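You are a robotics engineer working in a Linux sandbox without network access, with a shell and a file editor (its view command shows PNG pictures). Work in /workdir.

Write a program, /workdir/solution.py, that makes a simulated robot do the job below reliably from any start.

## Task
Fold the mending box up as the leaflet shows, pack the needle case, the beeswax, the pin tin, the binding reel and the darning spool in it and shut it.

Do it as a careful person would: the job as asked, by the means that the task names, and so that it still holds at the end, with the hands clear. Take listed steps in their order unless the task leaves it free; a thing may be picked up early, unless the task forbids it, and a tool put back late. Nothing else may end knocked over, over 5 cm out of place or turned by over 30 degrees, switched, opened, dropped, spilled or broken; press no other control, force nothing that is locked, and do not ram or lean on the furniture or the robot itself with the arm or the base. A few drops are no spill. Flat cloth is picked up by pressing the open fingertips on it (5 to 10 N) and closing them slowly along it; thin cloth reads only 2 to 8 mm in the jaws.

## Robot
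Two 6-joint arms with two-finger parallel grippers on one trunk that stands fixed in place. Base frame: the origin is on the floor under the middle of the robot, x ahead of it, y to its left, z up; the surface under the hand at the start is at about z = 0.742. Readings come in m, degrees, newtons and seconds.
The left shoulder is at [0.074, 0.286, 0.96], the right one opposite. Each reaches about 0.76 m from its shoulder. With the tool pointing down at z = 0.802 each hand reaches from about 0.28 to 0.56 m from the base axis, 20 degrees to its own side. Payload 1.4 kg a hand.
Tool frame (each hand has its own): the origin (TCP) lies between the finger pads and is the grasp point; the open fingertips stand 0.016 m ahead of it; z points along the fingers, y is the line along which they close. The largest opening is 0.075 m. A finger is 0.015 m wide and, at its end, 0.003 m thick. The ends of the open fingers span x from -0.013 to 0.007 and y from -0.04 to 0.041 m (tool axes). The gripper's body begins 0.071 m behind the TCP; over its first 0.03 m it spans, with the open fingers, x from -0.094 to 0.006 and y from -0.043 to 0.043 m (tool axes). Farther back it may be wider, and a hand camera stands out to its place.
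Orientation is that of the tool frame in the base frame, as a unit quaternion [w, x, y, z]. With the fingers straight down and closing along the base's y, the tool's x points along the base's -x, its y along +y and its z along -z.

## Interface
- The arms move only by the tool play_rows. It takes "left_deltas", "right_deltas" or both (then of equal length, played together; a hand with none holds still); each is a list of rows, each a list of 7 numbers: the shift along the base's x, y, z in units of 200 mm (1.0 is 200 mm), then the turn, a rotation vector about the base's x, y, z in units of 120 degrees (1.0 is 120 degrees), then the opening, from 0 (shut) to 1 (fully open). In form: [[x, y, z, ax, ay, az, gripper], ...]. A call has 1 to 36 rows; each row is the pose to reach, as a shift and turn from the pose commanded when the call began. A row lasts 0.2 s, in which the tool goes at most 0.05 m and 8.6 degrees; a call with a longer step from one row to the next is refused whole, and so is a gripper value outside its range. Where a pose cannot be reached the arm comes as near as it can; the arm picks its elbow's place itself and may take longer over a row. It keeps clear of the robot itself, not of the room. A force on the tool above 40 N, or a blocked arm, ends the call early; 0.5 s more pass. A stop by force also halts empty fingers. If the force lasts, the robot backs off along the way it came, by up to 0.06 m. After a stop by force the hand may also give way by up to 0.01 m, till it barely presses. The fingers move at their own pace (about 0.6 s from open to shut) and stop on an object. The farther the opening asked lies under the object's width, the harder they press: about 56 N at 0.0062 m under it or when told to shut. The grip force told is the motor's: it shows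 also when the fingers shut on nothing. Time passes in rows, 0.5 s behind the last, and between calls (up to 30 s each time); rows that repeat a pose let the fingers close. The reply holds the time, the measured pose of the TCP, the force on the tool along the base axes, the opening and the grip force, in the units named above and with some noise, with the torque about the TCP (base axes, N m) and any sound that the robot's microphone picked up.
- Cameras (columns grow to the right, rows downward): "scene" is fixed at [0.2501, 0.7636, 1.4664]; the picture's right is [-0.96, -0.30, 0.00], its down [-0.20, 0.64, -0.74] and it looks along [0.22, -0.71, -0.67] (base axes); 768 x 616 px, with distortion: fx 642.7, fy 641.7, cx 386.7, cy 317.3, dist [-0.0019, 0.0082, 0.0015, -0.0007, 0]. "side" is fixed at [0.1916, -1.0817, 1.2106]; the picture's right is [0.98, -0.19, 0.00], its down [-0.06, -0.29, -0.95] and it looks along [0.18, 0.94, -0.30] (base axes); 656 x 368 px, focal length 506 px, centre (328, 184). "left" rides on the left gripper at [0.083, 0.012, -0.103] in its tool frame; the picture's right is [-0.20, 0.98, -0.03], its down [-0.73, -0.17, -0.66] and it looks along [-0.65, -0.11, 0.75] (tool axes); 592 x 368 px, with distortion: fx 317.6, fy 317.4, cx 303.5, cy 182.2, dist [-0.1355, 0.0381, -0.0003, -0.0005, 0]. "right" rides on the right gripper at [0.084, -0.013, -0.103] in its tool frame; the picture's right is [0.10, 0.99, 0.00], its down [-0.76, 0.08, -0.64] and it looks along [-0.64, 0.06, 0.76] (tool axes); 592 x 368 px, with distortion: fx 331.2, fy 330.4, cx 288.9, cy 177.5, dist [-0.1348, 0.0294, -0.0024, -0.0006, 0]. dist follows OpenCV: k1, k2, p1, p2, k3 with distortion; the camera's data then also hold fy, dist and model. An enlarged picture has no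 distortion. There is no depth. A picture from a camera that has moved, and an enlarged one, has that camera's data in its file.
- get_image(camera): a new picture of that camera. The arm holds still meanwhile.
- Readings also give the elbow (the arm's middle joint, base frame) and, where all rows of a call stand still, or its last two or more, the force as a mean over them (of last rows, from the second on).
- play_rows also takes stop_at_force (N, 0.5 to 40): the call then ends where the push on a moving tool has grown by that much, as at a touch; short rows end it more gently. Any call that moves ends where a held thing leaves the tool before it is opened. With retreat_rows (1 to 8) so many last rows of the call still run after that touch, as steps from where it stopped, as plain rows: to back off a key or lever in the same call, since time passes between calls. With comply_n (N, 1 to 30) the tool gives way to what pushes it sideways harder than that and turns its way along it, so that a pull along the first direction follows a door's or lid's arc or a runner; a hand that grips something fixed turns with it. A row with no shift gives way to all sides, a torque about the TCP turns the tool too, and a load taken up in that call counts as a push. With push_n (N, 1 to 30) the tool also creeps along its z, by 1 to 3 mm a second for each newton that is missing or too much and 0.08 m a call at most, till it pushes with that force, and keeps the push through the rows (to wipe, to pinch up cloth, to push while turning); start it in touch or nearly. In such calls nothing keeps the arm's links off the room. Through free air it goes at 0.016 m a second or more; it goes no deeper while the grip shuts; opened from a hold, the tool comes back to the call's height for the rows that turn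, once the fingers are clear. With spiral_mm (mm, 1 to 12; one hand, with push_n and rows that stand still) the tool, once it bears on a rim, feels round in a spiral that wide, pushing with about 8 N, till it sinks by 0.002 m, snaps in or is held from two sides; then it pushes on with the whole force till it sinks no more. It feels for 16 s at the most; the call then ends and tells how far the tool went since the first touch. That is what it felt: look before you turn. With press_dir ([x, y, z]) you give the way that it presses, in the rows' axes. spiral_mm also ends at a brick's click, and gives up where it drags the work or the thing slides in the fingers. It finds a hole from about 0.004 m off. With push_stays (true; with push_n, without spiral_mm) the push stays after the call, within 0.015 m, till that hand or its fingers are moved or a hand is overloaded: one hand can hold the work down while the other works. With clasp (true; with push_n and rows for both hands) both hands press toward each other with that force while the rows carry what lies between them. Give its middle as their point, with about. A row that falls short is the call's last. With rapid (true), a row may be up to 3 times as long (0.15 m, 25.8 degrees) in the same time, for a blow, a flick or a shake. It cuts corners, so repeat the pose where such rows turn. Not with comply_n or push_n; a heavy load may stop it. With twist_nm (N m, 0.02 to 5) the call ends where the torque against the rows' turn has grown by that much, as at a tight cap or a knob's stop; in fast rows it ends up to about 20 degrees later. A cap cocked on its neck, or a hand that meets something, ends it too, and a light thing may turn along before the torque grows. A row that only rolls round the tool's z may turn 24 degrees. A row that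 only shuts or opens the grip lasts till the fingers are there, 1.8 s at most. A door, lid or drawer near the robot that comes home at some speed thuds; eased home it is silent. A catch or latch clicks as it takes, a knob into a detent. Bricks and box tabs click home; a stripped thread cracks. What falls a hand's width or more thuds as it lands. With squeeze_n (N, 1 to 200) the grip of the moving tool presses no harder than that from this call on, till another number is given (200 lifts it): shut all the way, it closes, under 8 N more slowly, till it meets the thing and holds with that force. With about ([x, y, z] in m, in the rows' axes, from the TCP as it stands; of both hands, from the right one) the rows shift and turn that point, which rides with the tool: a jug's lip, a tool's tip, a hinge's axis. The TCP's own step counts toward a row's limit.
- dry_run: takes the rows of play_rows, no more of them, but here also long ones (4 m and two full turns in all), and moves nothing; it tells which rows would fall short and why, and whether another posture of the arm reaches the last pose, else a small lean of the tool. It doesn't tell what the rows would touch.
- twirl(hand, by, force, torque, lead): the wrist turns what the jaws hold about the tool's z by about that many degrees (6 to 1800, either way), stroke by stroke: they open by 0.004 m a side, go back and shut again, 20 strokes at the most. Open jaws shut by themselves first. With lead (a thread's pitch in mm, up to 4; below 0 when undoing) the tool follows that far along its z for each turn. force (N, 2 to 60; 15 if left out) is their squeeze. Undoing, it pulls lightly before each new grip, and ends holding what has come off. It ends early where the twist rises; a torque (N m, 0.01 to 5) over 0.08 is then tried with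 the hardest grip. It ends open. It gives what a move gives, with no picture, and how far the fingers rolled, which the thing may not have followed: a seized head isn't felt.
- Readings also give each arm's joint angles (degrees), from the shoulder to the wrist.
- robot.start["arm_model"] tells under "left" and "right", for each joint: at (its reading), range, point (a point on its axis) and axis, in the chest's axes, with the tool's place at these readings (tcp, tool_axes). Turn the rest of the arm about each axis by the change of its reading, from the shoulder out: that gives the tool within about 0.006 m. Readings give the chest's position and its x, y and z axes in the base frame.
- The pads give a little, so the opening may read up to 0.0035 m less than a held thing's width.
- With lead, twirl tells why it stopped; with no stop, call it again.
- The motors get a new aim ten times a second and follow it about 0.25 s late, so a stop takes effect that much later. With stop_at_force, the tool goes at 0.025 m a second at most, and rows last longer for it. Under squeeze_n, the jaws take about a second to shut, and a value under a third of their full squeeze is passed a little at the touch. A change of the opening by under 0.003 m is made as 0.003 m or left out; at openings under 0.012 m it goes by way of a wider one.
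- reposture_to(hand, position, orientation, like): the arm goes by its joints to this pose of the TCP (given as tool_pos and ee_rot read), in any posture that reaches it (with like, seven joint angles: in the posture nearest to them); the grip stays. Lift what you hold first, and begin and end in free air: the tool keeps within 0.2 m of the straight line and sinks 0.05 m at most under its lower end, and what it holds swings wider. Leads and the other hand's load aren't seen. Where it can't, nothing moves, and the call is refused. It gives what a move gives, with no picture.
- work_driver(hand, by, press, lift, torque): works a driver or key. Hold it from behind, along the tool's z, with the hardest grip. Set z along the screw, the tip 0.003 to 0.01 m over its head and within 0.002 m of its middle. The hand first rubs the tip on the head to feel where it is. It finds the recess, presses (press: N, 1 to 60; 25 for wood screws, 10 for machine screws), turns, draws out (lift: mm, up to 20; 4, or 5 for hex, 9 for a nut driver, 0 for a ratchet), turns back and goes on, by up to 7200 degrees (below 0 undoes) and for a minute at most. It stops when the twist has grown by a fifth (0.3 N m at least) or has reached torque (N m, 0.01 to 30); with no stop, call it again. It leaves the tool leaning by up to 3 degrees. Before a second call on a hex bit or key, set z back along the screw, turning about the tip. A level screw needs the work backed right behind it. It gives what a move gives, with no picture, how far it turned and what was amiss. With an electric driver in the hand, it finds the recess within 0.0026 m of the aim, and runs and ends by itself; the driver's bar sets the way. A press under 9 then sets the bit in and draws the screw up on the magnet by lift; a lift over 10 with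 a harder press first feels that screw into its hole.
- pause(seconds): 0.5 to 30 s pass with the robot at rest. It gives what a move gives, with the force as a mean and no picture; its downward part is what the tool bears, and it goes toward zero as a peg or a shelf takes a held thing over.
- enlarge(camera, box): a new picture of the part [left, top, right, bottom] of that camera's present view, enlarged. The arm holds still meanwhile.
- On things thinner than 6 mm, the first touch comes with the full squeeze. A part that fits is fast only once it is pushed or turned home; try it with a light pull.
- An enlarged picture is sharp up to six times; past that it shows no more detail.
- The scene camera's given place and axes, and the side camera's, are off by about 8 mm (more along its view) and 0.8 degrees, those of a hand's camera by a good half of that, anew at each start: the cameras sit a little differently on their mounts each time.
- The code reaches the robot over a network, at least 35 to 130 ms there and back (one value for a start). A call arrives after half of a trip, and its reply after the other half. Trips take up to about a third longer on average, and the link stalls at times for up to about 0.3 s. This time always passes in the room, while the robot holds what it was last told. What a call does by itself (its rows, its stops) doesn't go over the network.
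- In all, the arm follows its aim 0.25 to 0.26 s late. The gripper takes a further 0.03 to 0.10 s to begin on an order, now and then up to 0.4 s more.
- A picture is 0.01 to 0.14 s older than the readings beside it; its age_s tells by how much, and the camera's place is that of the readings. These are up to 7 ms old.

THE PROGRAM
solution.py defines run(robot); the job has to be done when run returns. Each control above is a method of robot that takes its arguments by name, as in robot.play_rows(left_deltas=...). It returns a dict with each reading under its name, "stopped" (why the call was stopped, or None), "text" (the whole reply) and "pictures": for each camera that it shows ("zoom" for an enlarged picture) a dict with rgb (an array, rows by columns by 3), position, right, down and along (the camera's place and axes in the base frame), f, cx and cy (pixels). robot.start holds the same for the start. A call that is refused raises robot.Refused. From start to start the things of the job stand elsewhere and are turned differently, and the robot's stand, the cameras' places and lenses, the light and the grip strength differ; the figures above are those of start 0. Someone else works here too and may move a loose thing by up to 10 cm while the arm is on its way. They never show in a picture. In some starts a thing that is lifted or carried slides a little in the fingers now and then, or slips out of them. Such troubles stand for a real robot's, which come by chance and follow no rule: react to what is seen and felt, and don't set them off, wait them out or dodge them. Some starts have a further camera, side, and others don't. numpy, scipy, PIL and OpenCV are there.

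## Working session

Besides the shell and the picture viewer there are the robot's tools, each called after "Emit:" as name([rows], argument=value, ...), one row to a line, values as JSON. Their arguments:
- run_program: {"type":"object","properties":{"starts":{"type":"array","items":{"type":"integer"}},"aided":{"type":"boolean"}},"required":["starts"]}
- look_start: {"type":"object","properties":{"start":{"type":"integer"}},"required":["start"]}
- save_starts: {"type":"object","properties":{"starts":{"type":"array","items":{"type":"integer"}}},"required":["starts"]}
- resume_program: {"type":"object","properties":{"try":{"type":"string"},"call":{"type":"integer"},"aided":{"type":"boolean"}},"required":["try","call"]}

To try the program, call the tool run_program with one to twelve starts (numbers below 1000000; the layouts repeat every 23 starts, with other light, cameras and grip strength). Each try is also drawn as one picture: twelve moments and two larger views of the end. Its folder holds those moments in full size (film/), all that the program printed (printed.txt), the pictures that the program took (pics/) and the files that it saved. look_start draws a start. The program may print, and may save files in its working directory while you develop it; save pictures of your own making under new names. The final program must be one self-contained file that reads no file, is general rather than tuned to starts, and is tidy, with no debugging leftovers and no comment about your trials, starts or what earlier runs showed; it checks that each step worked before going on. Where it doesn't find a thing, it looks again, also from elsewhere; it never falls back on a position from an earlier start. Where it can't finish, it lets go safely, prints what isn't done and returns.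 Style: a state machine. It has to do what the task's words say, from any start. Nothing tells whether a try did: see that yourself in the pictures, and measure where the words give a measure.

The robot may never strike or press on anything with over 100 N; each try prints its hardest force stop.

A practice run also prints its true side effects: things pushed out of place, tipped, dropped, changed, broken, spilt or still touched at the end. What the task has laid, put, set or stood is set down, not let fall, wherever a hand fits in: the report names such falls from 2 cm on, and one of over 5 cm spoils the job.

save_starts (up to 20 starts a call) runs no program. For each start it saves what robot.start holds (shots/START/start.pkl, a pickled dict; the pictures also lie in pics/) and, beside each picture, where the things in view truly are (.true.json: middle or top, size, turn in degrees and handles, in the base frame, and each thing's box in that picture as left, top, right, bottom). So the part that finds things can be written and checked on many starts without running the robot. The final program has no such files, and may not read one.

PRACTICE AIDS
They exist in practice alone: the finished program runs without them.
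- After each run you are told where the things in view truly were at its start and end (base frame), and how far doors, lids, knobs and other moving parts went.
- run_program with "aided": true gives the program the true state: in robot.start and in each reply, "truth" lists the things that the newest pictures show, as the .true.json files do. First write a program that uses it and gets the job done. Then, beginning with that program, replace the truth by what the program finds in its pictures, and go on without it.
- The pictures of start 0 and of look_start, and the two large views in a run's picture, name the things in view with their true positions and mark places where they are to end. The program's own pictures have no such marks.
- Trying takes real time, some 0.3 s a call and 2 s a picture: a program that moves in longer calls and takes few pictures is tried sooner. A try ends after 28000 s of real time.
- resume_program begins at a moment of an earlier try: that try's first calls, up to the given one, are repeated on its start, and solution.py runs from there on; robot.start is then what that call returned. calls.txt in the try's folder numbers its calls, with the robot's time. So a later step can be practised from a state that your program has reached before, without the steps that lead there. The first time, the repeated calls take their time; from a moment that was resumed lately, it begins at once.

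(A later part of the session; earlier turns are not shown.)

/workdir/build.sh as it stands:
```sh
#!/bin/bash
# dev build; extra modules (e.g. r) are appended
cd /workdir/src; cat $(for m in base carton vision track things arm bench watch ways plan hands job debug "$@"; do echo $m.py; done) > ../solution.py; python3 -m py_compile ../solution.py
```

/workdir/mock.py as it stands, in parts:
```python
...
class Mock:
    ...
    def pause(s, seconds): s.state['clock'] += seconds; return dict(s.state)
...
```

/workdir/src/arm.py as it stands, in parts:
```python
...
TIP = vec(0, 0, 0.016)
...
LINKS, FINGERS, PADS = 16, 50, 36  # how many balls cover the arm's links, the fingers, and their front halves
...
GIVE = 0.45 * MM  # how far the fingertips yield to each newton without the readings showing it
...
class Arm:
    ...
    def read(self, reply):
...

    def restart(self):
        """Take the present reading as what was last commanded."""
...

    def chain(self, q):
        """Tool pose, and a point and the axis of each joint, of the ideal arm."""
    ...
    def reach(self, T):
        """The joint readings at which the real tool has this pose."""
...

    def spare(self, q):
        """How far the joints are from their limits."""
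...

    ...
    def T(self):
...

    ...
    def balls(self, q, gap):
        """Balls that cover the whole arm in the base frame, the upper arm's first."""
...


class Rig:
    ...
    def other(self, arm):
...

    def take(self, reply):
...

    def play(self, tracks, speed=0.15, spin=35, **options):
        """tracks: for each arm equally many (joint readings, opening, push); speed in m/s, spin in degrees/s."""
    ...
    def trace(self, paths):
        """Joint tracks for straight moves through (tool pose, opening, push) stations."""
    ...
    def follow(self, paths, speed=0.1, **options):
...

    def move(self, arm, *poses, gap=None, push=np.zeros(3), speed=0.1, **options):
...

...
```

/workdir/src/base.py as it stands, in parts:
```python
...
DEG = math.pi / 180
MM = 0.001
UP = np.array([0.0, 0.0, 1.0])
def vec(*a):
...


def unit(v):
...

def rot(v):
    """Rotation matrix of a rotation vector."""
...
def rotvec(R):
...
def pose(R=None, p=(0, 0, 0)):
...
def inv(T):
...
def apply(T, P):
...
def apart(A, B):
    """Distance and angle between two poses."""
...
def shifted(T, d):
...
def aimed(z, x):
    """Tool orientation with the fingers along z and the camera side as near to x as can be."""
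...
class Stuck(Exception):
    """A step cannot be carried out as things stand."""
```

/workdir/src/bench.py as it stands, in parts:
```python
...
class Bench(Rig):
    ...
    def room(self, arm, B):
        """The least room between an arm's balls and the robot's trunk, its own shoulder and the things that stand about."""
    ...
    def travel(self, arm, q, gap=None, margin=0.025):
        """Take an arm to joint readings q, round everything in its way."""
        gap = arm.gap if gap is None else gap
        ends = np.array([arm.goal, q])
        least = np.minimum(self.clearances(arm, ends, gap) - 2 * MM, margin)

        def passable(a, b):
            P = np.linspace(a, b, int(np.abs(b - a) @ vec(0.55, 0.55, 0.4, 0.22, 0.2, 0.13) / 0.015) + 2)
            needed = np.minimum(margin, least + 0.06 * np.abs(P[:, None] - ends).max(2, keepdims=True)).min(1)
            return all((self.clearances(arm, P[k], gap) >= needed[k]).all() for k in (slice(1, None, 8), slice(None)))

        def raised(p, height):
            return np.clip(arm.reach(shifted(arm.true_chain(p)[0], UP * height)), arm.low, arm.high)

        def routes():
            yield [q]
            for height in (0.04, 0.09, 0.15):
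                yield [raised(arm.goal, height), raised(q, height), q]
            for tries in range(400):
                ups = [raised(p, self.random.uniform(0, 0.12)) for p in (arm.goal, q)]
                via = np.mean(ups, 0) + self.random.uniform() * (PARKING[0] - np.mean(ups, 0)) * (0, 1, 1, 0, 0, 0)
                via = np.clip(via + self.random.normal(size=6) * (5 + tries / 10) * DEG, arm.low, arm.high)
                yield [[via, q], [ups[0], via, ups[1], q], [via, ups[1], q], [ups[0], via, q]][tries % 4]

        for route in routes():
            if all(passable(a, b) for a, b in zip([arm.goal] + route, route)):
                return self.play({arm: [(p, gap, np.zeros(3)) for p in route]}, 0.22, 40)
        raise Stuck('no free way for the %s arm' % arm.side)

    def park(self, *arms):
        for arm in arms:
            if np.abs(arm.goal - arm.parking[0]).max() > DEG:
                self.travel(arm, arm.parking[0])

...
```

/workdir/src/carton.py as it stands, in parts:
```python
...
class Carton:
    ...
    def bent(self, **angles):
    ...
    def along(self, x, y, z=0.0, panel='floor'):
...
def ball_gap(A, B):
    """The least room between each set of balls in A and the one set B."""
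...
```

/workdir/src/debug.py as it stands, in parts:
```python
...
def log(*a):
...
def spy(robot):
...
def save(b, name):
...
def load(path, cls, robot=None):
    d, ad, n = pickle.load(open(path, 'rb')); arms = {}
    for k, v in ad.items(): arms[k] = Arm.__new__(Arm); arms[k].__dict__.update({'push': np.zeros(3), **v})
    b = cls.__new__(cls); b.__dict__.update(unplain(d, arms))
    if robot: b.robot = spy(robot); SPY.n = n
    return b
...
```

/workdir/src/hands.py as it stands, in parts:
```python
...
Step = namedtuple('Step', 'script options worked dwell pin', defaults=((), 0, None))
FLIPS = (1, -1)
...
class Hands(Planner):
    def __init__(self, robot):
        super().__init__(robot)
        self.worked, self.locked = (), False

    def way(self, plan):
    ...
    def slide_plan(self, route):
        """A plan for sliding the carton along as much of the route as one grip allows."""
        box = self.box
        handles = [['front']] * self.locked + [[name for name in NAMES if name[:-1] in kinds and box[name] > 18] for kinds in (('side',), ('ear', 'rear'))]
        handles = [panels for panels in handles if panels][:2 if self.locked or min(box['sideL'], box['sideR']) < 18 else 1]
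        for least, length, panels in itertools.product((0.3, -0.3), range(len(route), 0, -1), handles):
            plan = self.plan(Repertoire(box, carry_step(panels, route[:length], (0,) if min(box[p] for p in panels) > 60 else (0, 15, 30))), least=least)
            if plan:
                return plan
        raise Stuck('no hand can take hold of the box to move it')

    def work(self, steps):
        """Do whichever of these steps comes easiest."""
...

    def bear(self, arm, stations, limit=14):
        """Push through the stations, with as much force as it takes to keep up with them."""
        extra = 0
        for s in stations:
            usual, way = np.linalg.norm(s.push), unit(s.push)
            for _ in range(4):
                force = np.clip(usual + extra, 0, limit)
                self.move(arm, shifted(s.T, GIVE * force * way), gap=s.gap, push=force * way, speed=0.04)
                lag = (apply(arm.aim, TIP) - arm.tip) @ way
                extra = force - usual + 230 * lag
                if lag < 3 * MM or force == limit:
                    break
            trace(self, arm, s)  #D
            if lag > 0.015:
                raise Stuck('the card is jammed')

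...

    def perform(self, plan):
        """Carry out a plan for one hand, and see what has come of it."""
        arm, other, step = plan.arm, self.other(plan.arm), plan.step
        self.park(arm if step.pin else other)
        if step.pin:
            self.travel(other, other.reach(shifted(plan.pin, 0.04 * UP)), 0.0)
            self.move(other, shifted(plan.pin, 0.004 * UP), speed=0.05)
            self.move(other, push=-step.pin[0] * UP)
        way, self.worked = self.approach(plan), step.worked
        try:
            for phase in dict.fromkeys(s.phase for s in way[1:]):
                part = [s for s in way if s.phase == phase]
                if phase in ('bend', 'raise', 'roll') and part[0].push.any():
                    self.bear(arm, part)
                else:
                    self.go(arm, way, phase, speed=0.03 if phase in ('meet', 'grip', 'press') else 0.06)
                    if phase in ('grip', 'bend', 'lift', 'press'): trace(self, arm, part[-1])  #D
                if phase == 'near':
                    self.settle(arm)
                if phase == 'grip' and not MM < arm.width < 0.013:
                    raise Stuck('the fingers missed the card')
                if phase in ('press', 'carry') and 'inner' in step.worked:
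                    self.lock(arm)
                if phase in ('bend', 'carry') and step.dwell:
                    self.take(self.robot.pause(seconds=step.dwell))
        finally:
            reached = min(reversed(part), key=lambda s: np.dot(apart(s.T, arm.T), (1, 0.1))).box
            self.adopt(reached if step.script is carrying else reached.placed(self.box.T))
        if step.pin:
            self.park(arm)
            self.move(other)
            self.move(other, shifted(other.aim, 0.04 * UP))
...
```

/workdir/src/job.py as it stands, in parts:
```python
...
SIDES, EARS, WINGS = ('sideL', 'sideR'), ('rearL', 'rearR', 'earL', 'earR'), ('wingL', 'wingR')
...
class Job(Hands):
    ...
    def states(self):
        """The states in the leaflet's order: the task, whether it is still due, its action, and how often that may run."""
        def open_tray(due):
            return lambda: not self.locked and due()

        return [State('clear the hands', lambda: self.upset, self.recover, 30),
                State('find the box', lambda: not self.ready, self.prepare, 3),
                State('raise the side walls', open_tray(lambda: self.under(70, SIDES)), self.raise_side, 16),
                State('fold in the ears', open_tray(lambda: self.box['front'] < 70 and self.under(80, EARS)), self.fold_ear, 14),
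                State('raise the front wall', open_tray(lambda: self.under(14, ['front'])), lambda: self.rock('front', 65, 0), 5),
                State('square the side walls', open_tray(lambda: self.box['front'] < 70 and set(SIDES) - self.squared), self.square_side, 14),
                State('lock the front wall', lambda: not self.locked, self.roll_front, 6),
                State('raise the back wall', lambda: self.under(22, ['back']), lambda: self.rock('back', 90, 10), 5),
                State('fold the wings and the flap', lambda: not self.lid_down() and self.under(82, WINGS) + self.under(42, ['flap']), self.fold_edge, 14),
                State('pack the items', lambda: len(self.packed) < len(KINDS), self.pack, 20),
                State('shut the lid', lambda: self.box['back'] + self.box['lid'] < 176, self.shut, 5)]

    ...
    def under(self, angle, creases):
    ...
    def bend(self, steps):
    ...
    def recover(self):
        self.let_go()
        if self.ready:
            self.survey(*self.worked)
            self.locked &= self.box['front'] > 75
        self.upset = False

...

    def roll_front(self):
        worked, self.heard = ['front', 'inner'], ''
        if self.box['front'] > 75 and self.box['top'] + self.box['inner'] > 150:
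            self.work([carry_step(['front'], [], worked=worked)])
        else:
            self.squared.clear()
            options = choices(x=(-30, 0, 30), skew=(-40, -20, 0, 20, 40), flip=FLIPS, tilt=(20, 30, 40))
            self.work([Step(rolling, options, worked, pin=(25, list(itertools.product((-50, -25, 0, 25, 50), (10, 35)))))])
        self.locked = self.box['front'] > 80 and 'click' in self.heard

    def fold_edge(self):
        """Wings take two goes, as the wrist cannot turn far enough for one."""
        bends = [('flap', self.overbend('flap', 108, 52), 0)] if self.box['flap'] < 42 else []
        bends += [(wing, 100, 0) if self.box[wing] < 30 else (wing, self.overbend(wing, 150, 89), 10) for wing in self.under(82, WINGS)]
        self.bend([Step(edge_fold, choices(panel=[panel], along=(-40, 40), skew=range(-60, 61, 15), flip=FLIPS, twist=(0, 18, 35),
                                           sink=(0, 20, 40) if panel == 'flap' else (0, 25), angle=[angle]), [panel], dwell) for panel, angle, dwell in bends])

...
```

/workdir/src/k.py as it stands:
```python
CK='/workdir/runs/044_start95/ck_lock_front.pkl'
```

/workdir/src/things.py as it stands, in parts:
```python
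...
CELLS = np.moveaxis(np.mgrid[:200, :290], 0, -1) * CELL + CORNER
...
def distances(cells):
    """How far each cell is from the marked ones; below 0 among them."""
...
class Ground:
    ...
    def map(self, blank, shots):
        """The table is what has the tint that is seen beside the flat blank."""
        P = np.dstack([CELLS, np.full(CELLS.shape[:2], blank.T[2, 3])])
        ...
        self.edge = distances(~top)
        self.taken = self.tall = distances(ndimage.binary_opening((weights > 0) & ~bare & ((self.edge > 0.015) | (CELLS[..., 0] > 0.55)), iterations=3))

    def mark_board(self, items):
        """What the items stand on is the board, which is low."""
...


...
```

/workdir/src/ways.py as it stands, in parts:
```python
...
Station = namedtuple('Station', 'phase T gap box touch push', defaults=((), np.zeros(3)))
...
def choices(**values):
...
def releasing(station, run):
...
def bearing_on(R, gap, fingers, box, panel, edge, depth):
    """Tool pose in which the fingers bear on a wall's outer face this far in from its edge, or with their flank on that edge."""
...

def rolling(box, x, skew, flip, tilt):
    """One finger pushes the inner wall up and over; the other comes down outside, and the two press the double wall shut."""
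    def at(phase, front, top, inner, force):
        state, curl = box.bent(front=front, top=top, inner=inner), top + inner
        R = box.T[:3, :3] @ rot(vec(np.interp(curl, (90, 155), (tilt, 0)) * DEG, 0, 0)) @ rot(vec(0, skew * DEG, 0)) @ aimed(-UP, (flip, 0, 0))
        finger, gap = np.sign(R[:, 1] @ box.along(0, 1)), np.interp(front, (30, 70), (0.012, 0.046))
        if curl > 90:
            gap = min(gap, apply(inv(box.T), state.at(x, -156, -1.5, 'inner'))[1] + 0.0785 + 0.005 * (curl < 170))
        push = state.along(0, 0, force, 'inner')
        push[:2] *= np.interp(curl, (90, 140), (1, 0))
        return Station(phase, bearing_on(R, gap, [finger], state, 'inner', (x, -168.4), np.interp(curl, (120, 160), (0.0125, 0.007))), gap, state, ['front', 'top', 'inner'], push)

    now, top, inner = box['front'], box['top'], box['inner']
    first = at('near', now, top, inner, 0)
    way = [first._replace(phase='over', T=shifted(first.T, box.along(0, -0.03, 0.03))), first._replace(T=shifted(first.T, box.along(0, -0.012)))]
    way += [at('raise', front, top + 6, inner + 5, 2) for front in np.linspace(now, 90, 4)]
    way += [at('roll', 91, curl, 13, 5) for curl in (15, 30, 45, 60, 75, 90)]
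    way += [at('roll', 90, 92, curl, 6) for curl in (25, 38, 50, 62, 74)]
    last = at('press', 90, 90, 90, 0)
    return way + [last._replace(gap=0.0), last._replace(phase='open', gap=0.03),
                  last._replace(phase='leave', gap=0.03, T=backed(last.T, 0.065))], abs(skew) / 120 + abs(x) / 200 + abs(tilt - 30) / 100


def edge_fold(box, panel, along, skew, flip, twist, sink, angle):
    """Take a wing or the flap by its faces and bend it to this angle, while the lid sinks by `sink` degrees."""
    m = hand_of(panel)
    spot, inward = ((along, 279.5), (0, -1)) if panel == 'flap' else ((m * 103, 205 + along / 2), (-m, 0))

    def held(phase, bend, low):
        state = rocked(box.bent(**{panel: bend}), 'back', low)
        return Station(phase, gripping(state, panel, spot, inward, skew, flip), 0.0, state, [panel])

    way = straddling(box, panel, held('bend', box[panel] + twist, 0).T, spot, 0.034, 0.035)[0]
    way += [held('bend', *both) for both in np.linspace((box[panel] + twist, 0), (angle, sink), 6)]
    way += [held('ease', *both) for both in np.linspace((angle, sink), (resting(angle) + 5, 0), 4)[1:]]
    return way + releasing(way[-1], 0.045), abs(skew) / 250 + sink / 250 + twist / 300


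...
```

View /workdir/pics/m.png

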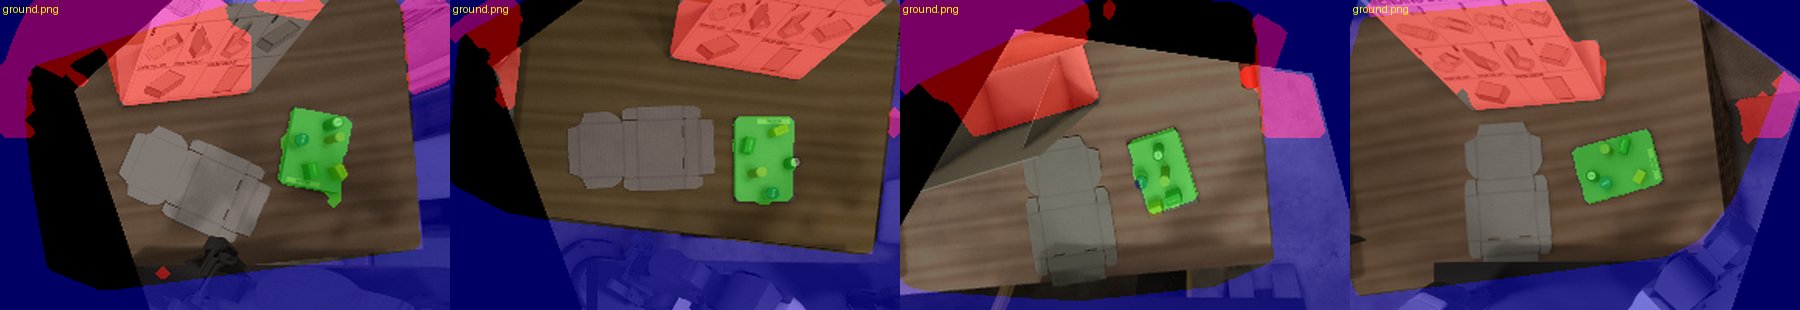

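```bash
cd /workdir; cat > ed.py <<'E'
"""tiny patch helpers"""
def sub(m, old, new):
    p='/workdir/src/%s.py'%m; s=open(p).read()
    assert s.count(old)==1,(m,old[:60],s.count(old))
    open(p,'w').write(s.replace(old,new))
def between(m, a, b, new):
    p='/workdir/src/%s.py'%m; s=open(p).read()
    i=s.index(a); j=s.index(b,i) if b else len(s)
    open(p,'w').write(s[:i]+new+s[j:])
E
python3 - <<'E'
from ed import *
between('ways',"def rolling(","def edge_fold(",'''def rolling(box, x, skew, flip, tilt):
    """One finger pushes the inner wall up and over, both press the double wall shut, and the first drags its tabs down into the floor."""
    def posture(curl):
        R = box.T[:3, :3] @ rot(vec(np.interp(curl, (90, 155), (tilt, 0)) * DEG, 0, 0)) @ rot(vec(0, skew * DEG, 0)) @ aimed(-UP, (flip, 0, 0))
        return R, np.sign(R[:, 1] @ box.along(0, 1))

    def at(phase, front, top, inner, force):
        state, curl = box.bent(front=front, top=top, inner=inner), top + inner
        (R, finger), gap = posture(curl), np.interp(front, (30, 70), (0.012, 0.046))
        depth = np.interp(curl, (120, 160), (12.5, 7))
        if curl > 90:
            gap = min(gap, apply(inv(box.T), state.at(x, depth - 168.4, -1.5, 'inner'))[1] + 0.0785 + 0.004 * (curl < 170))
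        push = state.along(0, 0, force, 'inner')
        push[:2] *= np.interp(curl, (90, 140), (1, 0))
        return Station(phase, bearing_on(R, gap, [finger], state, 'inner', (x, -168.4), depth * MM), gap, state, touch, push)

    def raising(phase, front, force):
        """A wall that has been rolled before stays curled; then the outer finger raises it."""
        if curled < 70:
            return at(phase, front, box['top'] + 3 * force, box['inner'] + 2.5 * force, force)
        (R, finger), state = posture(0), box.bent(front=front)
        return Station(phase, bearing_on(R, 0.06, [-finger], state, 'front', (x, -119.8), 0.009), 0.06, state, touch, state.along(0, 0, 2.5 * force, 'front'))

    touch, curled = ['front', 'top', 'inner'], box['top'] + box['inner']
    first = raising('near', box['front'], 0)
    way = [first._replace(phase='over', T=shifted(first.T, box.along(0, -0.03, 0.03))), first._replace(T=shifted(first.T, box.along(0, -0.012)))]
    way += [raising('raise', front, 2) for front in np.linspace(box['front'], 90, 4)]
    way += [at('roll', 91, top, 13, 5) for top in (15, 30, 45, 60, 75, 90) if top + 13 > curled]
    way += [at('roll', 90, 92, inner, 6) for inner in (25, 38, 50, 62, 74)]
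    last = at('press', 90, 90, 90, 0)._replace(gap=0.0, touch=touch + ['floor'])
    way += [last] + [last._replace(phase='lock', gap=0.015, push=box.along(0, -max(12, force - 3), -force)) for force in (4, 10, 15, 20)]
    return way + releasing(last, 0.07), abs(skew) / 120 + abs(x) / 200 + abs(tilt - 30) / 100


''')
between('hands',"    def bear(","    def perform(",'''    def bear(self, arm, stations):
        """Push through the stations, with as much force as it takes to keep up with them."""
        extra = 0
        for s in stations:
            usual, way = np.linalg.norm(s.push), unit(s.push)
            for _ in range(4):
                force = usual + np.clip(extra, -usual, 5)
                self.move(arm, shifted(s.T, GIVE * force * way), gap=s.gap, push=force * way, speed=0.04)
                lag = apply(arm.aim, TIP) - arm.tip
                extra = force - usual + 230 * lag @ way
                if lag @ way < 3 * MM or force == usual + 5:
                    break
            trace(self, arm, s)  #D
            if lag @ way > 3 * MM and np.linalg.norm(lag) > 0.018:
                raise Stuck('the card is jammed')

    def lock(self, arm, stations):
        """Work the pinched double wall shut over the floor, then drag it down until its tabs click. The other hand holds against it."""
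        def strain(s):
            counter = pinning - 0.5 * s.push * (1, 1, 0)
            self.follow({arm: [(shifted(s.T, GIVE * s.push), s.gap, s.push)], other: [(other.aim, 0.0, counter)]})
            self.take(self.robot.pause(seconds=0.8))

        other, self.heard = self.other(arm), ''
        pinning = other.push
        for down in (2, -10, 12, -10, 12, 0):
            strain(stations[0]._replace(gap=0.0, push=self.box.along(0, -15, -down)))
            if arm.width < 0.011:
                break
        if not 0.006 < arm.width < 0.011:
            raise Stuck('the double wall does not close')
        for s in stations:
            if 'click' not in self.heard:
                strain(s)
                trace(self, arm, s)  #D
        strain(stations[0]._replace(push=np.zeros(3)))

''')
sub('hands',"""                    self.bear(arm, part)
                else:""","""                    self.bear(arm, part)
                elif phase == 'lock':
                    self.lock(arm, part)
                else:""")
sub('hands',"if phase == 'grip' and not MM < arm.width < 0.013:","if phase in ('grip', 'press') and not MM < arm.width < (0.013 if phase == 'grip' else 0.028):")
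sub('hands',"""                if phase in ('press', 'carry') and 'inner' in step.worked:
                    self.lock(arm)
""","")
sub('hands',"[['front']] * self.locked +","[['front'] if self.locked else []] +")
between('job',"    def roll_front(","    def fold_edge(",'''    def roll_front(self):
        """The narrow top cannot be told from the inner wall by sight, but it is always the first to bend."""
        curl = self.box['top'] + self.box['inner']
        top = min(0.9 * curl, 56)
        self.box = self.box.bent(top=top, inner=curl - top)
        self.squared.clear()
        options = choices(x=(-30, 0, 30), skew=(-40, -20, 0, 20, 40), flip=FLIPS, tilt=(20, 30, 40))
        self.work([Step(rolling, options, ['front', 'inner'], pin=(25, list(itertools.product((-50, -25, 0, 25, 50), (10, 35)))))])

''')
sub('job',"            self.locked &= self.box['front'] > 75\n","")
sub('job',"self.box['front'] < 70 and self.under(80, EARS))","self.box['front'] < 40 and self.under(80, EARS))")
sub('job',"self.box['front'] < 70 and set(SIDES)","set(SIDES)")
sub('hands',"        self.worked, self.locked = (), False\n",'''        self.worked = ()

    @property
    def locked(self):
        """Without its tabs in the floor the front wall springs open."""
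        return self.box['front'] > 78 and self.box['top'] + self.box['inner'] > 160
''')
between('bench',"        for route in routes():","    def park(","""        route = next((route for route in routes() if all(passable(a, b) for a, b in zip([arm.goal] + route, route))), None)
        if route is None:
            raise Stuck('no free way for the %s arm' % arm.side)
        self.play({arm: [(p, gap, np.zeros(3)) for p in route]}, 0.22, 40)
        if np.greater(apart(arm.T, arm.aim), (0.008, 2 * DEG)).any():
            log('   astray', arm.side, np.divide(apart(arm.T, arm.aim), (MM, DEG)), arm.bias / MM)  #D
            self.take(self.robot.pause(seconds=0.5))
            arm.restart()
            self.play({arm: [(q, gap, np.zeros(3))]})

""")
between('things',"        self.taken = self.tall = distances(","    def mark_board","""        taken = ndimage.binary_opening((weights > 0) & ~bare & ((self.edge > 0.015) | (CELLS[..., 0] > 0.55)) & (CELLS[..., 0] > 0.22), iterations=3)
        self.taken = self.tall = distances(ndimage.binary_propagation(distances(taken) < -0.03, mask=taken))

""")
E
cat > src/r.py <<'E'

def run(robot):
    load(CK, Job, robot).run()
E
./build.sh r k
```

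```text
(no output)
```

Emit:
resume_program(try="044_start95", call=443, aided=true)

```text
start 95: the program crashed; ended at 752 s after 0 calls; force stops 0; side effects: none; picture: runs/048_start95/film.png
truly, at the start (base frame, m): mending box middle [0.521, 0.168, 0.736], turned 2.0 degrees; needle case middle [0.527, -0.095, 0.752], turned 167.0 degrees; mending box inside top [0.521, 0.17, 0.737], turned 2.0 degrees; beeswax middle [0.573, -0.188, 0.754], turned -68.0 degrees; pin tin middle [0.375, -0.163, 0.754], turned -6.0 degrees; binding reel middle [0.472, -0.232, 0.753], turned 135.0 degrees; darning spool middle [0.439, -0.115, 0.759], turned -66.0 degrees; mending box left front ear middle [0.412, 0.063, 0.736], turned to -0.0 degrees (shut 90.0, open 0.0); mending box left side middle [0.407, 0.164, 0.736], turned to 0.0 degrees (shut 90.0, open 0.0); mending box left back ear middle [0.404, 0.261, 0.736], turned to 0.0 degrees (shut 90.0, open 0.0); mending box front wall middle [0.525, 0.07, 0.736], turned to -0.0 degrees (shut 90.0, open 0.0); mending box wall top middle [0.526, 0.045, 0.736], turned to -0.0 degrees (shut 90.0, open 0.0); mending box inner wall middle [0.526, 0.021, 0.736], turned to 0.0 degrees (shut 90.0, open 0.0); mending box left lid wing middle [0.41, 0.358, 0.736], turned to 0.0 degrees (shut 90.0, open 0.0); mending box back wall middle [0.517, 0.266, 0.736], turned to -0.0 degrees (shut 90.0, open 0.0); notions board middle [0.486, -0.16, 0.739], turned 91.0 degrees
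truly, at the end (base frame, m): mending box middle [0.424, 0.155, 0.736], turned -29.0 degrees; needle case middle [0.527, -0.095, 0.752], turned 167.0 degrees; mending box inside top [0.425, 0.157, 0.737], turned -29.0 degrees; beeswax middle [0.573, -0.188, 0.754], turned -68.0 degrees; pin tin middle [0.375, -0.163, 0.754], turned -6.0 degrees; binding reel middle [0.472, -0.232, 0.753], turned 135.0 degrees; darning spool middle [0.439, -0.115, 0.759], turned -66.0 degrees; mending box left lid wing middle [0.427, 0.375, 0.736], turned to 1.4 degrees (shut 90.0, open 0.0); mending box left back ear middle [0.399, 0.253, 0.759], turned to 89.4 degrees (shut 90.0, open 0.0); mending box left side middle [0.342, 0.2, 0.757], turned to 84.6 degrees (shut 90.0, open 0.0)
truly, parts that move: mending box left front ear turns from 90 (shut) to 0 (open) degrees: -0 at the start, -0 to -0 on the way, -0 at the end; mending box left side turns from 90 (shut) to 0 (open) degrees: 0 at the start, 0 to 84.6 on the way, 84.6 at the end; mending box left back ear turns from 90 (shut) to 0 (open) degrees: 0 at the start, 0 to 89.4 on the way, 89.4 at the end; mending box front wall turns from 90 (shut) to 0 (open) degrees: -0 at the start, -0 to -0 on the way, -0 at the end; mending box wall top turns from 90 (shut) to 0 (open) degrees: -0 at the start, -0 to -0 on the way, -0 at the end; mending box inner wall turns from 90 (shut) to 0 (open) degrees: 0 at the start, 0 to 0 on the way, 0 at the end; mending box left lid wing turns from 90 (shut) to 0 (open) degrees: 0 at the start, 0 to 1.4 on the way, 1.4 at the end; mending box back wall turns from 90 (shut) to 0 (open) degrees: -0 at the start, -0 to -0 on the way, -0 at the end
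Traceback (most recent call last):
  File "solution.py", line 2266, in run
    load(CK, Job, robot).run()
    ~~~~~~~~~~~~~~~~~~~~~~~~^^
  File "solution.py", line 2053, in run
    if self.tries[state.task] == state.tries:
       ~~~~~~~~~~^^^^^^^^^^^^
KeyError: 'lock the front wall'
```

```bash
cd /workdir; cut -c1-190 runs/048_start95/log.txt | grep -v "\. r[ao]\|glance" | head -130
```

```text
cut: runs/048_start95/log.txt: No such file or directory
```

```bash
cd /workdir; python3 - <<'E'
from ed import *
sub('debug',"    if robot: b.robot","    b.tries = Counter(b.tries)\n    if robot: b.robot")
E
./build.sh r k
```

```text
(no output)
```

Emit:
resume_program(try="044_start95", call=443, aided=true)

```text
start 95: the program ran to its end; ended at 908 s after 146 calls; force stops 0; side effects: pb box is still touched; pb box inner is still touched; picture: runs/049_start95/film.png
truly, at the start (base frame, m): mending box middle [0.521, 0.168, 0.736], turned 2.0 degrees; needle case middle [0.527, -0.095, 0.752], turned 167.0 degrees; mending box inside top [0.521, 0.17, 0.737], turned 2.0 degrees; beeswax middle [0.573, -0.188, 0.754], turned -68.0 degrees; pin tin middle [0.375, -0.163, 0.754], turned -6.0 degrees; binding reel middle [0.472, -0.232, 0.753], turned 135.0 degrees; darning spool middle [0.439, -0.115, 0.759], turned -66.0 degrees; mending box left front ear middle [0.412, 0.063, 0.736], turned to -0.0 degrees (shut 90.0, open 0.0); mending box left side middle [0.407, 0.164, 0.736], turned to 0.0 degrees (shut 90.0, open 0.0); mending box left back ear middle [0.404, 0.261, 0.736], turned to 0.0 degrees (shut 90.0, open 0.0); mending box front wall middle [0.525, 0.07, 0.736], turned to -0.0 degrees (shut 90.0, open 0.0);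 mending box wall top middle [0.526, 0.045, 0.736], turned to -0.0 degrees (shut 90.0, open 0.0); mending box inner wall middle [0.526, 0.021, 0.736], turned to 0.0 degrees (shut 90.0, open 0.0); mending box left lid wing middle [0.41, 0.358, 0.736], turned to 0.0 degrees (shut 90.0, open 0.0); mending box back wall middle [0.517, 0.266, 0.736], turned to -0.0 degrees (shut 90.0, open 0.0); notions board middle [0.486, -0.16, 0.739], turned 91.0 degrees
truly, at the end (base frame, m): mending box middle [0.355, 0.096, 0.736], turned -14.0 degrees; needle case middle [0.527, -0.095, 0.752], turned 167.0 degrees; mending box inside top [0.355, 0.098, 0.737], turned -14.0 degrees; beeswax middle [0.573, -0.188, 0.754], turned -68.0 degrees; pin tin middle [0.375, -0.163, 0.754], turned -6.0 degrees; binding reel middle [0.472, -0.232, 0.753], turned 135.0 degrees; darning spool middle [0.439, -0.115, 0.759], turned -66.0 degrees; mending box front wall middle [0.337, 0.021, 0.757], turned to 89.6 degrees (shut 90.0, open 0.0); mending box inner wall middle [0.339, 0.028, 0.759], turned to 101.4 degrees (shut 90.0, open 0.0); mending box wall top middle [0.338, 0.025, 0.78], turned to 79.0 degrees (shut 90.0, open 0.0); mending box right front ear middle [0.401, 0.009, 0.758], turned to 89.6 degrees (shut 90.0, open 0.0); mending box left front ear middle [0.275, 0.04, 0.758], turned to 89.6 degrees (shut 90.0, open 0.0); mending box right side middle [0.445, 0.074, 0.757], turned to 88.6 degrees (shut 90.0, open 0.0); mending box left side middle [0.266, 0.118, 0.757], turned to 88.6 degrees (shut 90.0, open 0.0); mending box right back ear middle [0.438, 0.152, 0.758], turned to 89.1 degrees (shut 90.0, open 0.0); mending box left back ear middle [0.307, 0.183, 0.758],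 turned to 89.1 degrees (shut 90.0, open 0.0)
truly, parts that move: mending box left front ear turns from 90 (shut) to 0 (open) degrees: -0 at the start, -0 to 99.7 on the way, 89.6 at the end; mending box left side turns from 90 (shut) to 0 (open) degrees: 0 at the start, 0 to 90.3 on the way, 88.6 at the end; mending box left back ear turns from 90 (shut) to 0 (open) degrees: 0 at the start, 0 to 89.4 on the way, 89.1 at the end; mending box front wall turns from 90 (shut) to 0 (open) degrees: -0 at the start, -0 to 91.1 on the way, 89.6 at the end; mending box wall top turns from 90 (shut) to 0 (open) degrees: -0 at the start, -0 to 98.2 on the way, 79 at the end; mending box inner wall turns from 90 (shut) to 0 (open) degrees: 0 at the start, 0 to 109.2 on the way, 101.4 at the end; mending box left lid wing turns from 90 (shut) to 0 (open) degrees: 0 at the start, 0 to 1.4 on the way, 1.4 at the end; mending box back wall turns from 90 (shut) to 0 (open) degrees: -0 at the start, -0.2 to 0.1 on the way, -0 at the end
Trying to lock the front wall: the move was cut short: out of reach
Trying to clear the hands: the move was cut short: out of reach
Trying to clear the hands: the move was cut short: out of reach
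Trying to clear the hands: the move was cut short: out of reach
Trying to clear the hands: the move was cut short: out of reach
Trying to clear the hands: the move was cut short: out of reach
Trying to clear the hands: the move was cut short: out of reach
Trying to clear the hands: the move was cut short: out of reach
Trying to clear the hands: the move was cut short: out of reach
Trying to clear the hands: the move was cut short: out of reach
Trying to clear the hands: the move was cut short: out of reach
Trying to clear the hands: the move was cut short: out of reach
Trying to clear the hands: the move was cut short: out of reach
Trying to clear the hands: the move was cut short: out of reach
Trying to clear the hands: the move was cut short: out of reach
Trying to clear the hands: the move was cut short: out of reach
Trying to clear the hands: the move was cut short: out of reach
Trying to clear the hands: the move was cut short: out of reach
Trying to clear the hands: the move was cut short: out of reach
Trying to clear the hands: the move was cut short: out of reach
Trying to clear the hands: the move was cut short: out of reach
Trying to clear the hands: the move was cut short: out of reach
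Trying to clear the hands: the move was cut short: out of reach
Trying to clear the hands: the move was cut short: out of reach
Trying to clear the hands: the move was cut short: out of reach
Trying to clear the hands: the move was cut short: out of reach
Trying to clear the hands: the move was cut short: out of reach
Trying to clear the hands: the move was cut short: out of reach
Trying to clear the hands: the move was cut short: out of reach
Trying to clear the hands: the move was cut short: out of reach
Trying to clear the hands: the move was cut short: out of reach
Not done: could not clear the hands, nor do what comes after that.
```

```bash
cd /workdir; cut -c1-190 runs/049_start95/log.txt | grep -v "\. r[ao]\|glance" | head -130
```

```text
[443 0s] SAVED lock_front
[443 0s] place [  0.38   0.16 -15.  ] 0.59 2.83 0.06
[443 0s] == carrying left panel=sideL along=-40 twist=0 skew=0 flip=1 1.0
[454 784s]     . grip err [ 0.38 -1.    0.47] F 0.0 w 2.1 
[460 794s]   survey (0.381 0.160 -15)  920 0.91 ERR 0.9mm 0.8 
[463 804s] == rolling right x=0 skew=-20 flip=-1 tilt=30 0.63
[513 841s]     . press err [ 4.38 -0.06 -2.64] F 0.0 w 8.4 front=90/90 inner=109/90 top=71/90
[518 847s]     . lock err [ 2.88 -9.93 -4.08] F 12.6 w 15.8 front=90/90 inner=107/90 top=73/90
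[521 850s]     . lock err [  1.48 -12.31  -4.4 ] F 15.6 w 16.0 front=90/90 inner=106/90 top=75/90
[524 852s]     . lock err [  0.57 -12.4   -3.54] F 19.2 w 15.8 front=90/90 inner=105/90 top=76/90
[525 853s]   REPLY ["right hand out of reach, approached as far as the arm can: row 3 (row 3: the arm would meet the robot's body; short by 0.015 m and 3.0 degrees)"]
[525 853s] STUCK lock the front wall the move was cut short: out of reach
[525 853s] SAVED clear_hands
[528 859s]    astray left [87.62 19.79] [0. 0. 0.]
[531 862s]   REPLY ["right hand out of reach, approached as far as the arm can: row 1 (row 1: the arm would meet the robot's body; short by 0.011 m and 2.0 degrees)"]
[531 862s] STUCK clear the hands the move was cut short: out of reach
[533 864s]   REPLY ["right hand out of reach, approached as far as the arm can: row 1 (row 1: the arm would meet the robot's body; short by 0.011 m and 0.0 degrees)"]
[533 864s] STUCK clear the hands the move was cut short: out of reach
[535 866s]   REPLY ["right hand out of reach, approached as far as the arm can: row 1 (row 1: the arm would meet the robot's body; short by 0.01 m and 0.0 degrees)"]
[535 866s] STUCK clear the hands the move was cut short: out of reach
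[537 867s]   REPLY ["right hand out of reach, approached as far as the arm can: row 1 (row 1: the arm would meet the robot's body; short by 0.011 m and 0.0 degrees)"]
[537 867s] STUCK clear the hands the move was cut short: out of reach
[539 869s]   REPLY ["right hand out of reach, approached as far as the arm can: row 1 (row 1: the arm would meet the robot's body; short by 0.011 m and 0.0 degrees)"]
[539 869s] STUCK clear the hands the move was cut short: out of reach
[541 870s]   REPLY ["right hand out of reach, approached as far as the arm can: row 1 (row 1: the arm would meet the robot's body; short by 0.011 m and 0.0 degrees)"]
[541 870s] STUCK clear the hands the move was cut short: out of reach
[543 872s]   REPLY ["right hand out of reach, approached as far as the arm can: row 1 (row 1: the arm would meet the robot's body; short by 0.011 m and 0.0 degrees)"]
[543 872s] STUCK clear the hands the move was cut short: out of reach
[545 874s]   REPLY ["right hand out of reach, approached as far as the arm can: row 1 (row 1: the arm would meet the robot's body; short by 0.011 m and 0.0 degrees)"]
[545 874s] STUCK clear the hands the move was cut short: out of reach
[547 875s]   REPLY ["right hand out of reach, approached as far as the arm can: row 1 (row 1: the arm would meet the robot's body; short by 0.011 m and 0.0 degrees)"]
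[547 875s] STUCK clear the hands the move was cut short: out of reach
[549 877s]   REPLY ["right hand out of reach, approached as far as the arm can: row 1 (row 1: the arm would meet the robot's body; short by 0.011 m and 0.0 degrees)"]
[549 877s] STUCK clear the hands the move was cut short: out of reach
[551 878s]   REPLY ["right hand out of reach, approached as far as the arm can: row 1 (row 1: the arm would meet the robot's body; short by 0.01 m and 0.0 degrees)"]
[551 878s] STUCK clear the hands the move was cut short: out of reach
[553 880s]   REPLY ["right hand out of reach, approached as far as the arm can: row 1 (row 1: the arm would meet the robot's body; short by 0.011 m and 0.0 degrees)"]
[553 880s] STUCK clear the hands the move was cut short: out of reach
[555 881s]   REPLY ["right hand out of reach, approached as far as the arm can: row 1 (row 1: the arm would meet the robot's body; short by 0.01 m and 0.0 degrees)"]
[555 881s] STUCK clear the hands the move was cut short: out of reach
[557 883s]   REPLY ["right hand out of reach, approached as far as the arm can: row 1 (row 1: the arm would meet the robot's body; short by 0.011 m and 0.0 degrees)"]
[557 883s] STUCK clear the hands the move was cut short: out of reach
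[559 884s]   REPLY ["right hand out of reach, approached as far as the arm can: row 1 (row 1: the arm would meet the robot's body; short by 0.011 m and 0.0 degrees)"]
[559 884s] STUCK clear the hands the move was cut short: out of reach
[561 886s]   REPLY ["right hand out of reach, approached as far as the arm can: row 1 (row 1: the arm would meet the robot's body; short by 0.011 m and 0.0 degrees)"]
[561 886s] STUCK clear the hands the move was cut short: out of reach
[563 888s]   REPLY ["right hand out of reach, approached as far as the arm can: row 1 (row 1: the arm would meet the robot's body; short by 0.011 m and 0.0 degrees)"]
[563 888s] STUCK clear the hands the move was cut short: out of reach
[565 889s]   REPLY ["right hand out of reach, approached as far as the arm can: row 1 (row 1: the arm would meet the robot's body; short by 0.011 m and 0.0 degrees)"]
[565 889s] STUCK clear the hands the move was cut short: out of reach
[567 891s]   REPLY ["right hand out of reach, approached as far as the arm can: row 1 (row 1: the arm would meet the robot's body; short by 0.011 m and 0.0 degrees)"]
[567 891s] STUCK clear the hands the move was cut short: out of reach
[569 892s]   REPLY ["right hand out of reach, approached as far as the arm can: row 1 (row 1: the arm would meet the robot's body; short by 0.011 m and 0.0 degrees)"]
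[569 892s] STUCK clear the hands the move was cut short: out of reach
[571 894s]   REPLY ["right hand out of reach, approached as far as the arm can: row 1 (row 1: the arm would meet the robot's body; short by 0.011 m and 0.0 degrees)"]
[571 894s] STUCK clear the hands the move was cut short: out of reach
[573 896s]   REPLY ["right hand out of reach, approached as far as the arm can: row 1 (row 1: the arm would meet the robot's body; short by 0.011 m and 0.0 degrees)"]
[573 896s] STUCK clear the hands the move was cut short: out of reach
[575 898s]   REPLY ["right hand out of reach, approached as far as the arm can: row 1 (row 1: the arm would meet the robot's body; short by 0.011 m and 0.0 degrees)"]
[575 898s] STUCK clear the hands the move was cut short: out of reach
[577 899s]   REPLY ["right hand out of reach, approached as far as the arm can: row 1 (row 1: the arm would meet the robot's body; short by 0.011 m and 0.0 degrees)"]
[577 899s] STUCK clear the hands the move was cut short: out of reach
[579 901s]   REPLY ["right hand out of reach, approached as far as the arm can: row 1 (row 1: the arm would meet the robot's body; short by 0.011 m and 0.0 degrees)"]
[579 901s] STUCK clear the hands the move was cut short: out of reach
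[581 902s]   REPLY ["right hand out of reach, approached as far as the arm can: row 1 (row 1: the arm would meet the robot's body; short by 0.011 m and 0.0 degrees)"]
[581 902s] STUCK clear the hands the move was cut short: out of reach
[583 904s]   REPLY ["right hand out of reach, approached as far as the arm can: row 1 (row 1: the arm would meet the robot's body; short by 0.011 m and 0.0 degrees)"]
[583 904s] STUCK clear the hands the move was cut short: out of reach
[585 905s]   REPLY ["right hand out of reach, approached as far as the arm can: row 1 (row 1: the arm would meet the robot's body; short by 0.011 m and 0.0 degrees)"]
[585 905s] STUCK clear the hands the move was cut short: out of reach
[587 907s]   REPLY ["right hand out of reach, approached as far as the arm can: row 1 (row 1: the arm would meet the robot's body; short by 0.011 m and 0.0 degrees)"]
[587 907s] STUCK clear the hands the move was cut short: out of reach
[589 908s]   REPLY ["right hand out of reach, approached as far as the arm can: row 1 (row 1: the arm would meet the robot's body; short by 0.011 m and 0.0 degrees)"]
[589 908s] STUCK clear the hands the move was cut short: out of reach
```

```bash
cd /workdir; cat dev.py; python3 - <<'E'
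from dev import *
b=load('runs/049_start95/ck_clear_hands.pkl',Job)
for a in b.arms:
    print(a.side,a.q/DEG,a.T[:3,3],a.T[:3,0],a.T[:3,2],a.force)
    B=a.balls(a.q,a.width); print(B[:LINKS].round(3)[[5,11,14,15]], 'min x hand',(B[LINKS:,0]-B[LINKS:,3]).min(), B[LINKS:][B[LINKS:,0].argmin()], b.room(a,B))
    hand=B[LINKS:]; d=cdist(hand[:,:3],B[:14,:3])-hand[:,3:]-B[:14,3]; i,j=np.unravel_index(d.argmin(),d.shape); print('own',d.min(),i,len(hand),j, d[-6].min())
print(ball_gap(b.left.balls(b.left.q,0),b.right.balls(b.right.q,0)))
E
grep -h "robot's body\|would meet" runs/0[0-4]*/log.txt runs/0*/printed.txt | cut -c1-200 | sed 's/.*row [0-9]*: //; s/; short.*//' | sort | uniq -c
```

```text
import pickle,sys,glob,time,os
MODS='base carton vision track things arm bench watch ways plan hands job debug'.split()
for m in MODS: exec(compile(open(f'/workdir/src/{m}.py').read(),f'/workdir/src/{m}.py','exec'))
np.set_printoptions(linewidth=200,suppress=True,precision=3)
left [  5.156  38.817 116.641  16.885  52.414 -20.66 ] [0.379 0.185 0.754] [-0.878  0.364 -0.31 ] [ 0.032 -0.603 -0.797] [-1.8 -7.9 20.8]
[[0.247 0.285 1.171 0.048]
 [0.404 0.269 0.974 0.048]
 [0.472 0.263 0.908 0.038]
 [0.428 0.267 0.94  0.04 ]] min x hand 0.2809485136801943 [0.299 0.295 0.811 0.018] 0.14166384772360902
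own -0.006306617705552672 64 72 11 0.1298439469750337
right [ 54.514  56.523  72.946  43.722 110.166  70.386] [0.353 0.072 0.753] [-0.913  0.231 -0.336] [ 0.314 -0.126 -0.941] [ 5.3 17.2 17.7]
[[ 0.201 -0.104  1.11   0.048]
 [ 0.336  0.078  0.998  0.048]
 [ 0.376  0.131  0.93   0.038]
 [ 0.35   0.097  0.963  0.04 ]] min x hand 0.22303503724704987 [0.241 0.101 0.83  0.018] 0.08803503724704988
own -0.006676671195184933 64 72 11 0.12908361679657104
0.052092866890138076
      2 the arm would meet the other arm
     33 the arm would meet the robot's body
```

View /workdir/runs/049_start95/film.png

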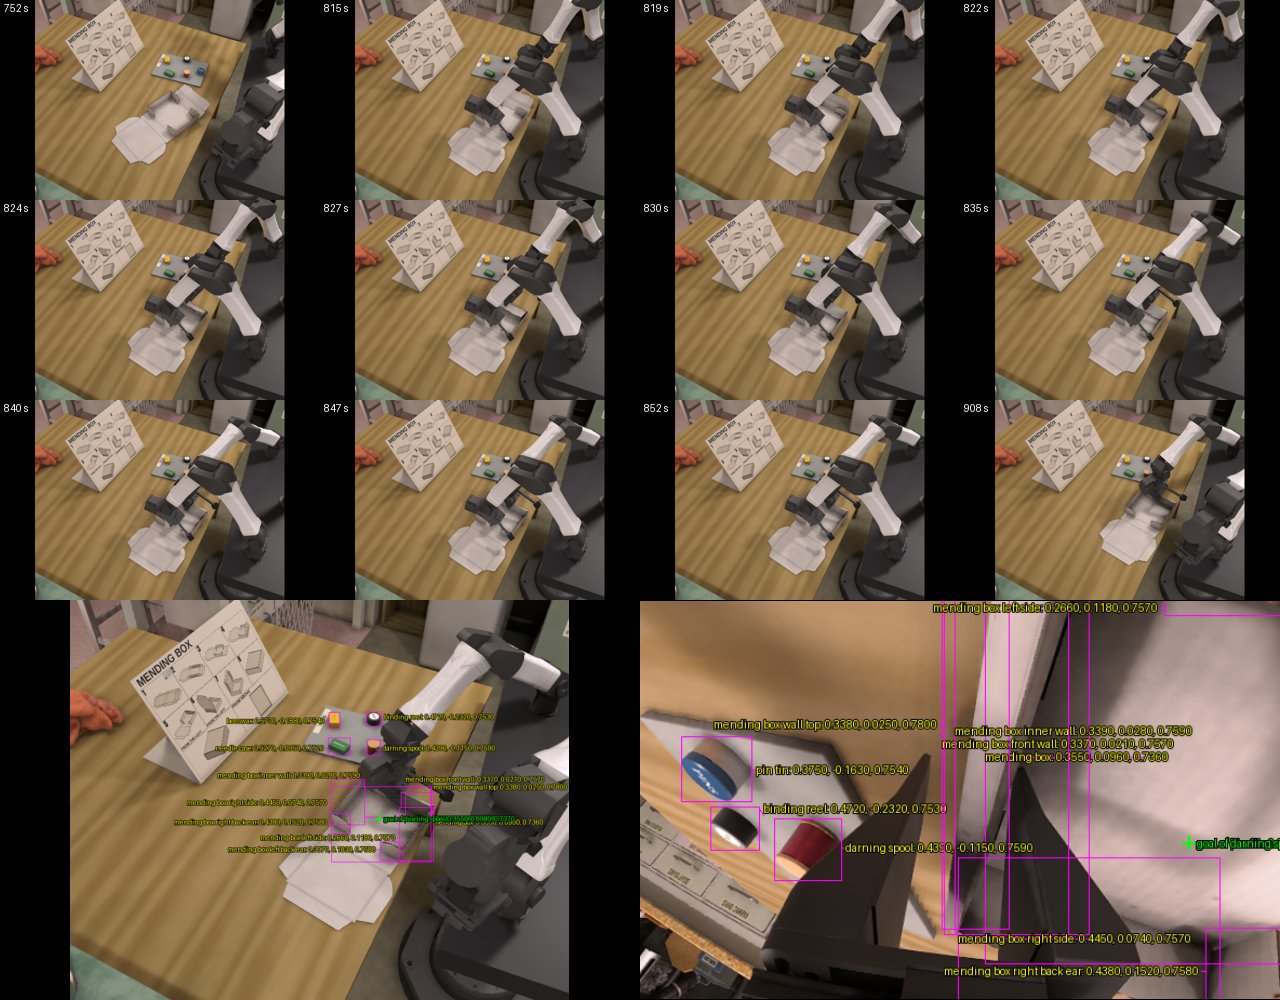

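```bash
cd /workdir; cat > src/p.py <<'E'

def run(robot):
    b = Job(spy(robot)); out = []
    b.park(*b.arms)
    def probe(arm, q, kind):
        T = arm.chain(q)[0]; first = arm.command
        row = np.r_[(T[:3, 3] - first[:3, 3]) / 0.2, rotvec(T[:3, :3] @ first[:3, :3].T) / DEG / 120, 0.2].tolist()
        try: r = robot.dry_run(**{arm.side + '_deltas': [row, row]})['text']
        except robot.Refused as e: r = 'REFUSED %s' % e
        out.append((arm.side, q, kind, r, b.other(arm).goal.copy()))
    for arm in b.arms:
        b.travel(arm, arm.reach(pose(aimed(-UP, (-1, 0, 0)), (0.42, arm.base[1] * 0.4, 0.86))), 0.015)
        Q = b.random.uniform(vec(-30, -10, 40, -30, 40, -112), vec(85, 90, 150, 84, 140, 112), (60000, 6)) * DEG
        T = arm.chain(Q)[0]; Q = Q[(T[:, 2, 3] > 0.70) & (T[:, 2, 3] < 0.95) & (T[:, 0, 3] < 0.36) & (T[:, 0, 3] > 0.14) & (T[:, 2, 2] < -0.5) & (arm.spare(Q) > 3 * DEG)]
        B = arm.balls(Q, 0.015); room = b.room(arm, B); o = b.other(arm)
        ok = (room > 0.0) & (room < 0.09) & (ball_gap(B, o.balls(o.q, o.gap)) > 0.06)
        for q in Q[ok][:220]: probe(arm, q, 'body')
        b.park(arm)
    b.travel(b.left, b.left.reach(pose(aimed(vec(0.2, -0.5, -0.8), (-1, 0, 0)), (0.40, 0.15, 0.80))), 0.0)
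    arm, o = b.right, b.left
    b.travel(arm, arm.reach(pose(aimed(-UP, (-1, 0, 0)), (0.40, -0.12, 0.86))), 0.015)
    Q = b.random.uniform(vec(20, -10, 40, -30, 40, -112), vec(85, 90, 150, 84, 140, 112), (60000, 6)) * DEG
    T = arm.chain(Q)[0]; Q = Q[(T[:, 2, 3] > 0.74) & (T[:, 2, 3] < 0.88) & (T[:, 0, 3] > 0.33) & (T[:, 2, 2] < -0.6) & (T[:, 1, 3] < 0.12) & (arm.spare(Q) > 3 * DEG)]
    B = arm.balls(Q, 0.015); g = ball_gap(B, o.balls(o.q, o.gap))
    for q in Q[(g > -0.015) & (g < 0.04) & (b.room(arm, B) > 0.09)][:150]: probe(arm, q, 'arm')
    pickle.dump(out, open('probe.pkl', 'wb')); save(b, 'probe')
E
./build.sh p
```

```text
(no output)
```

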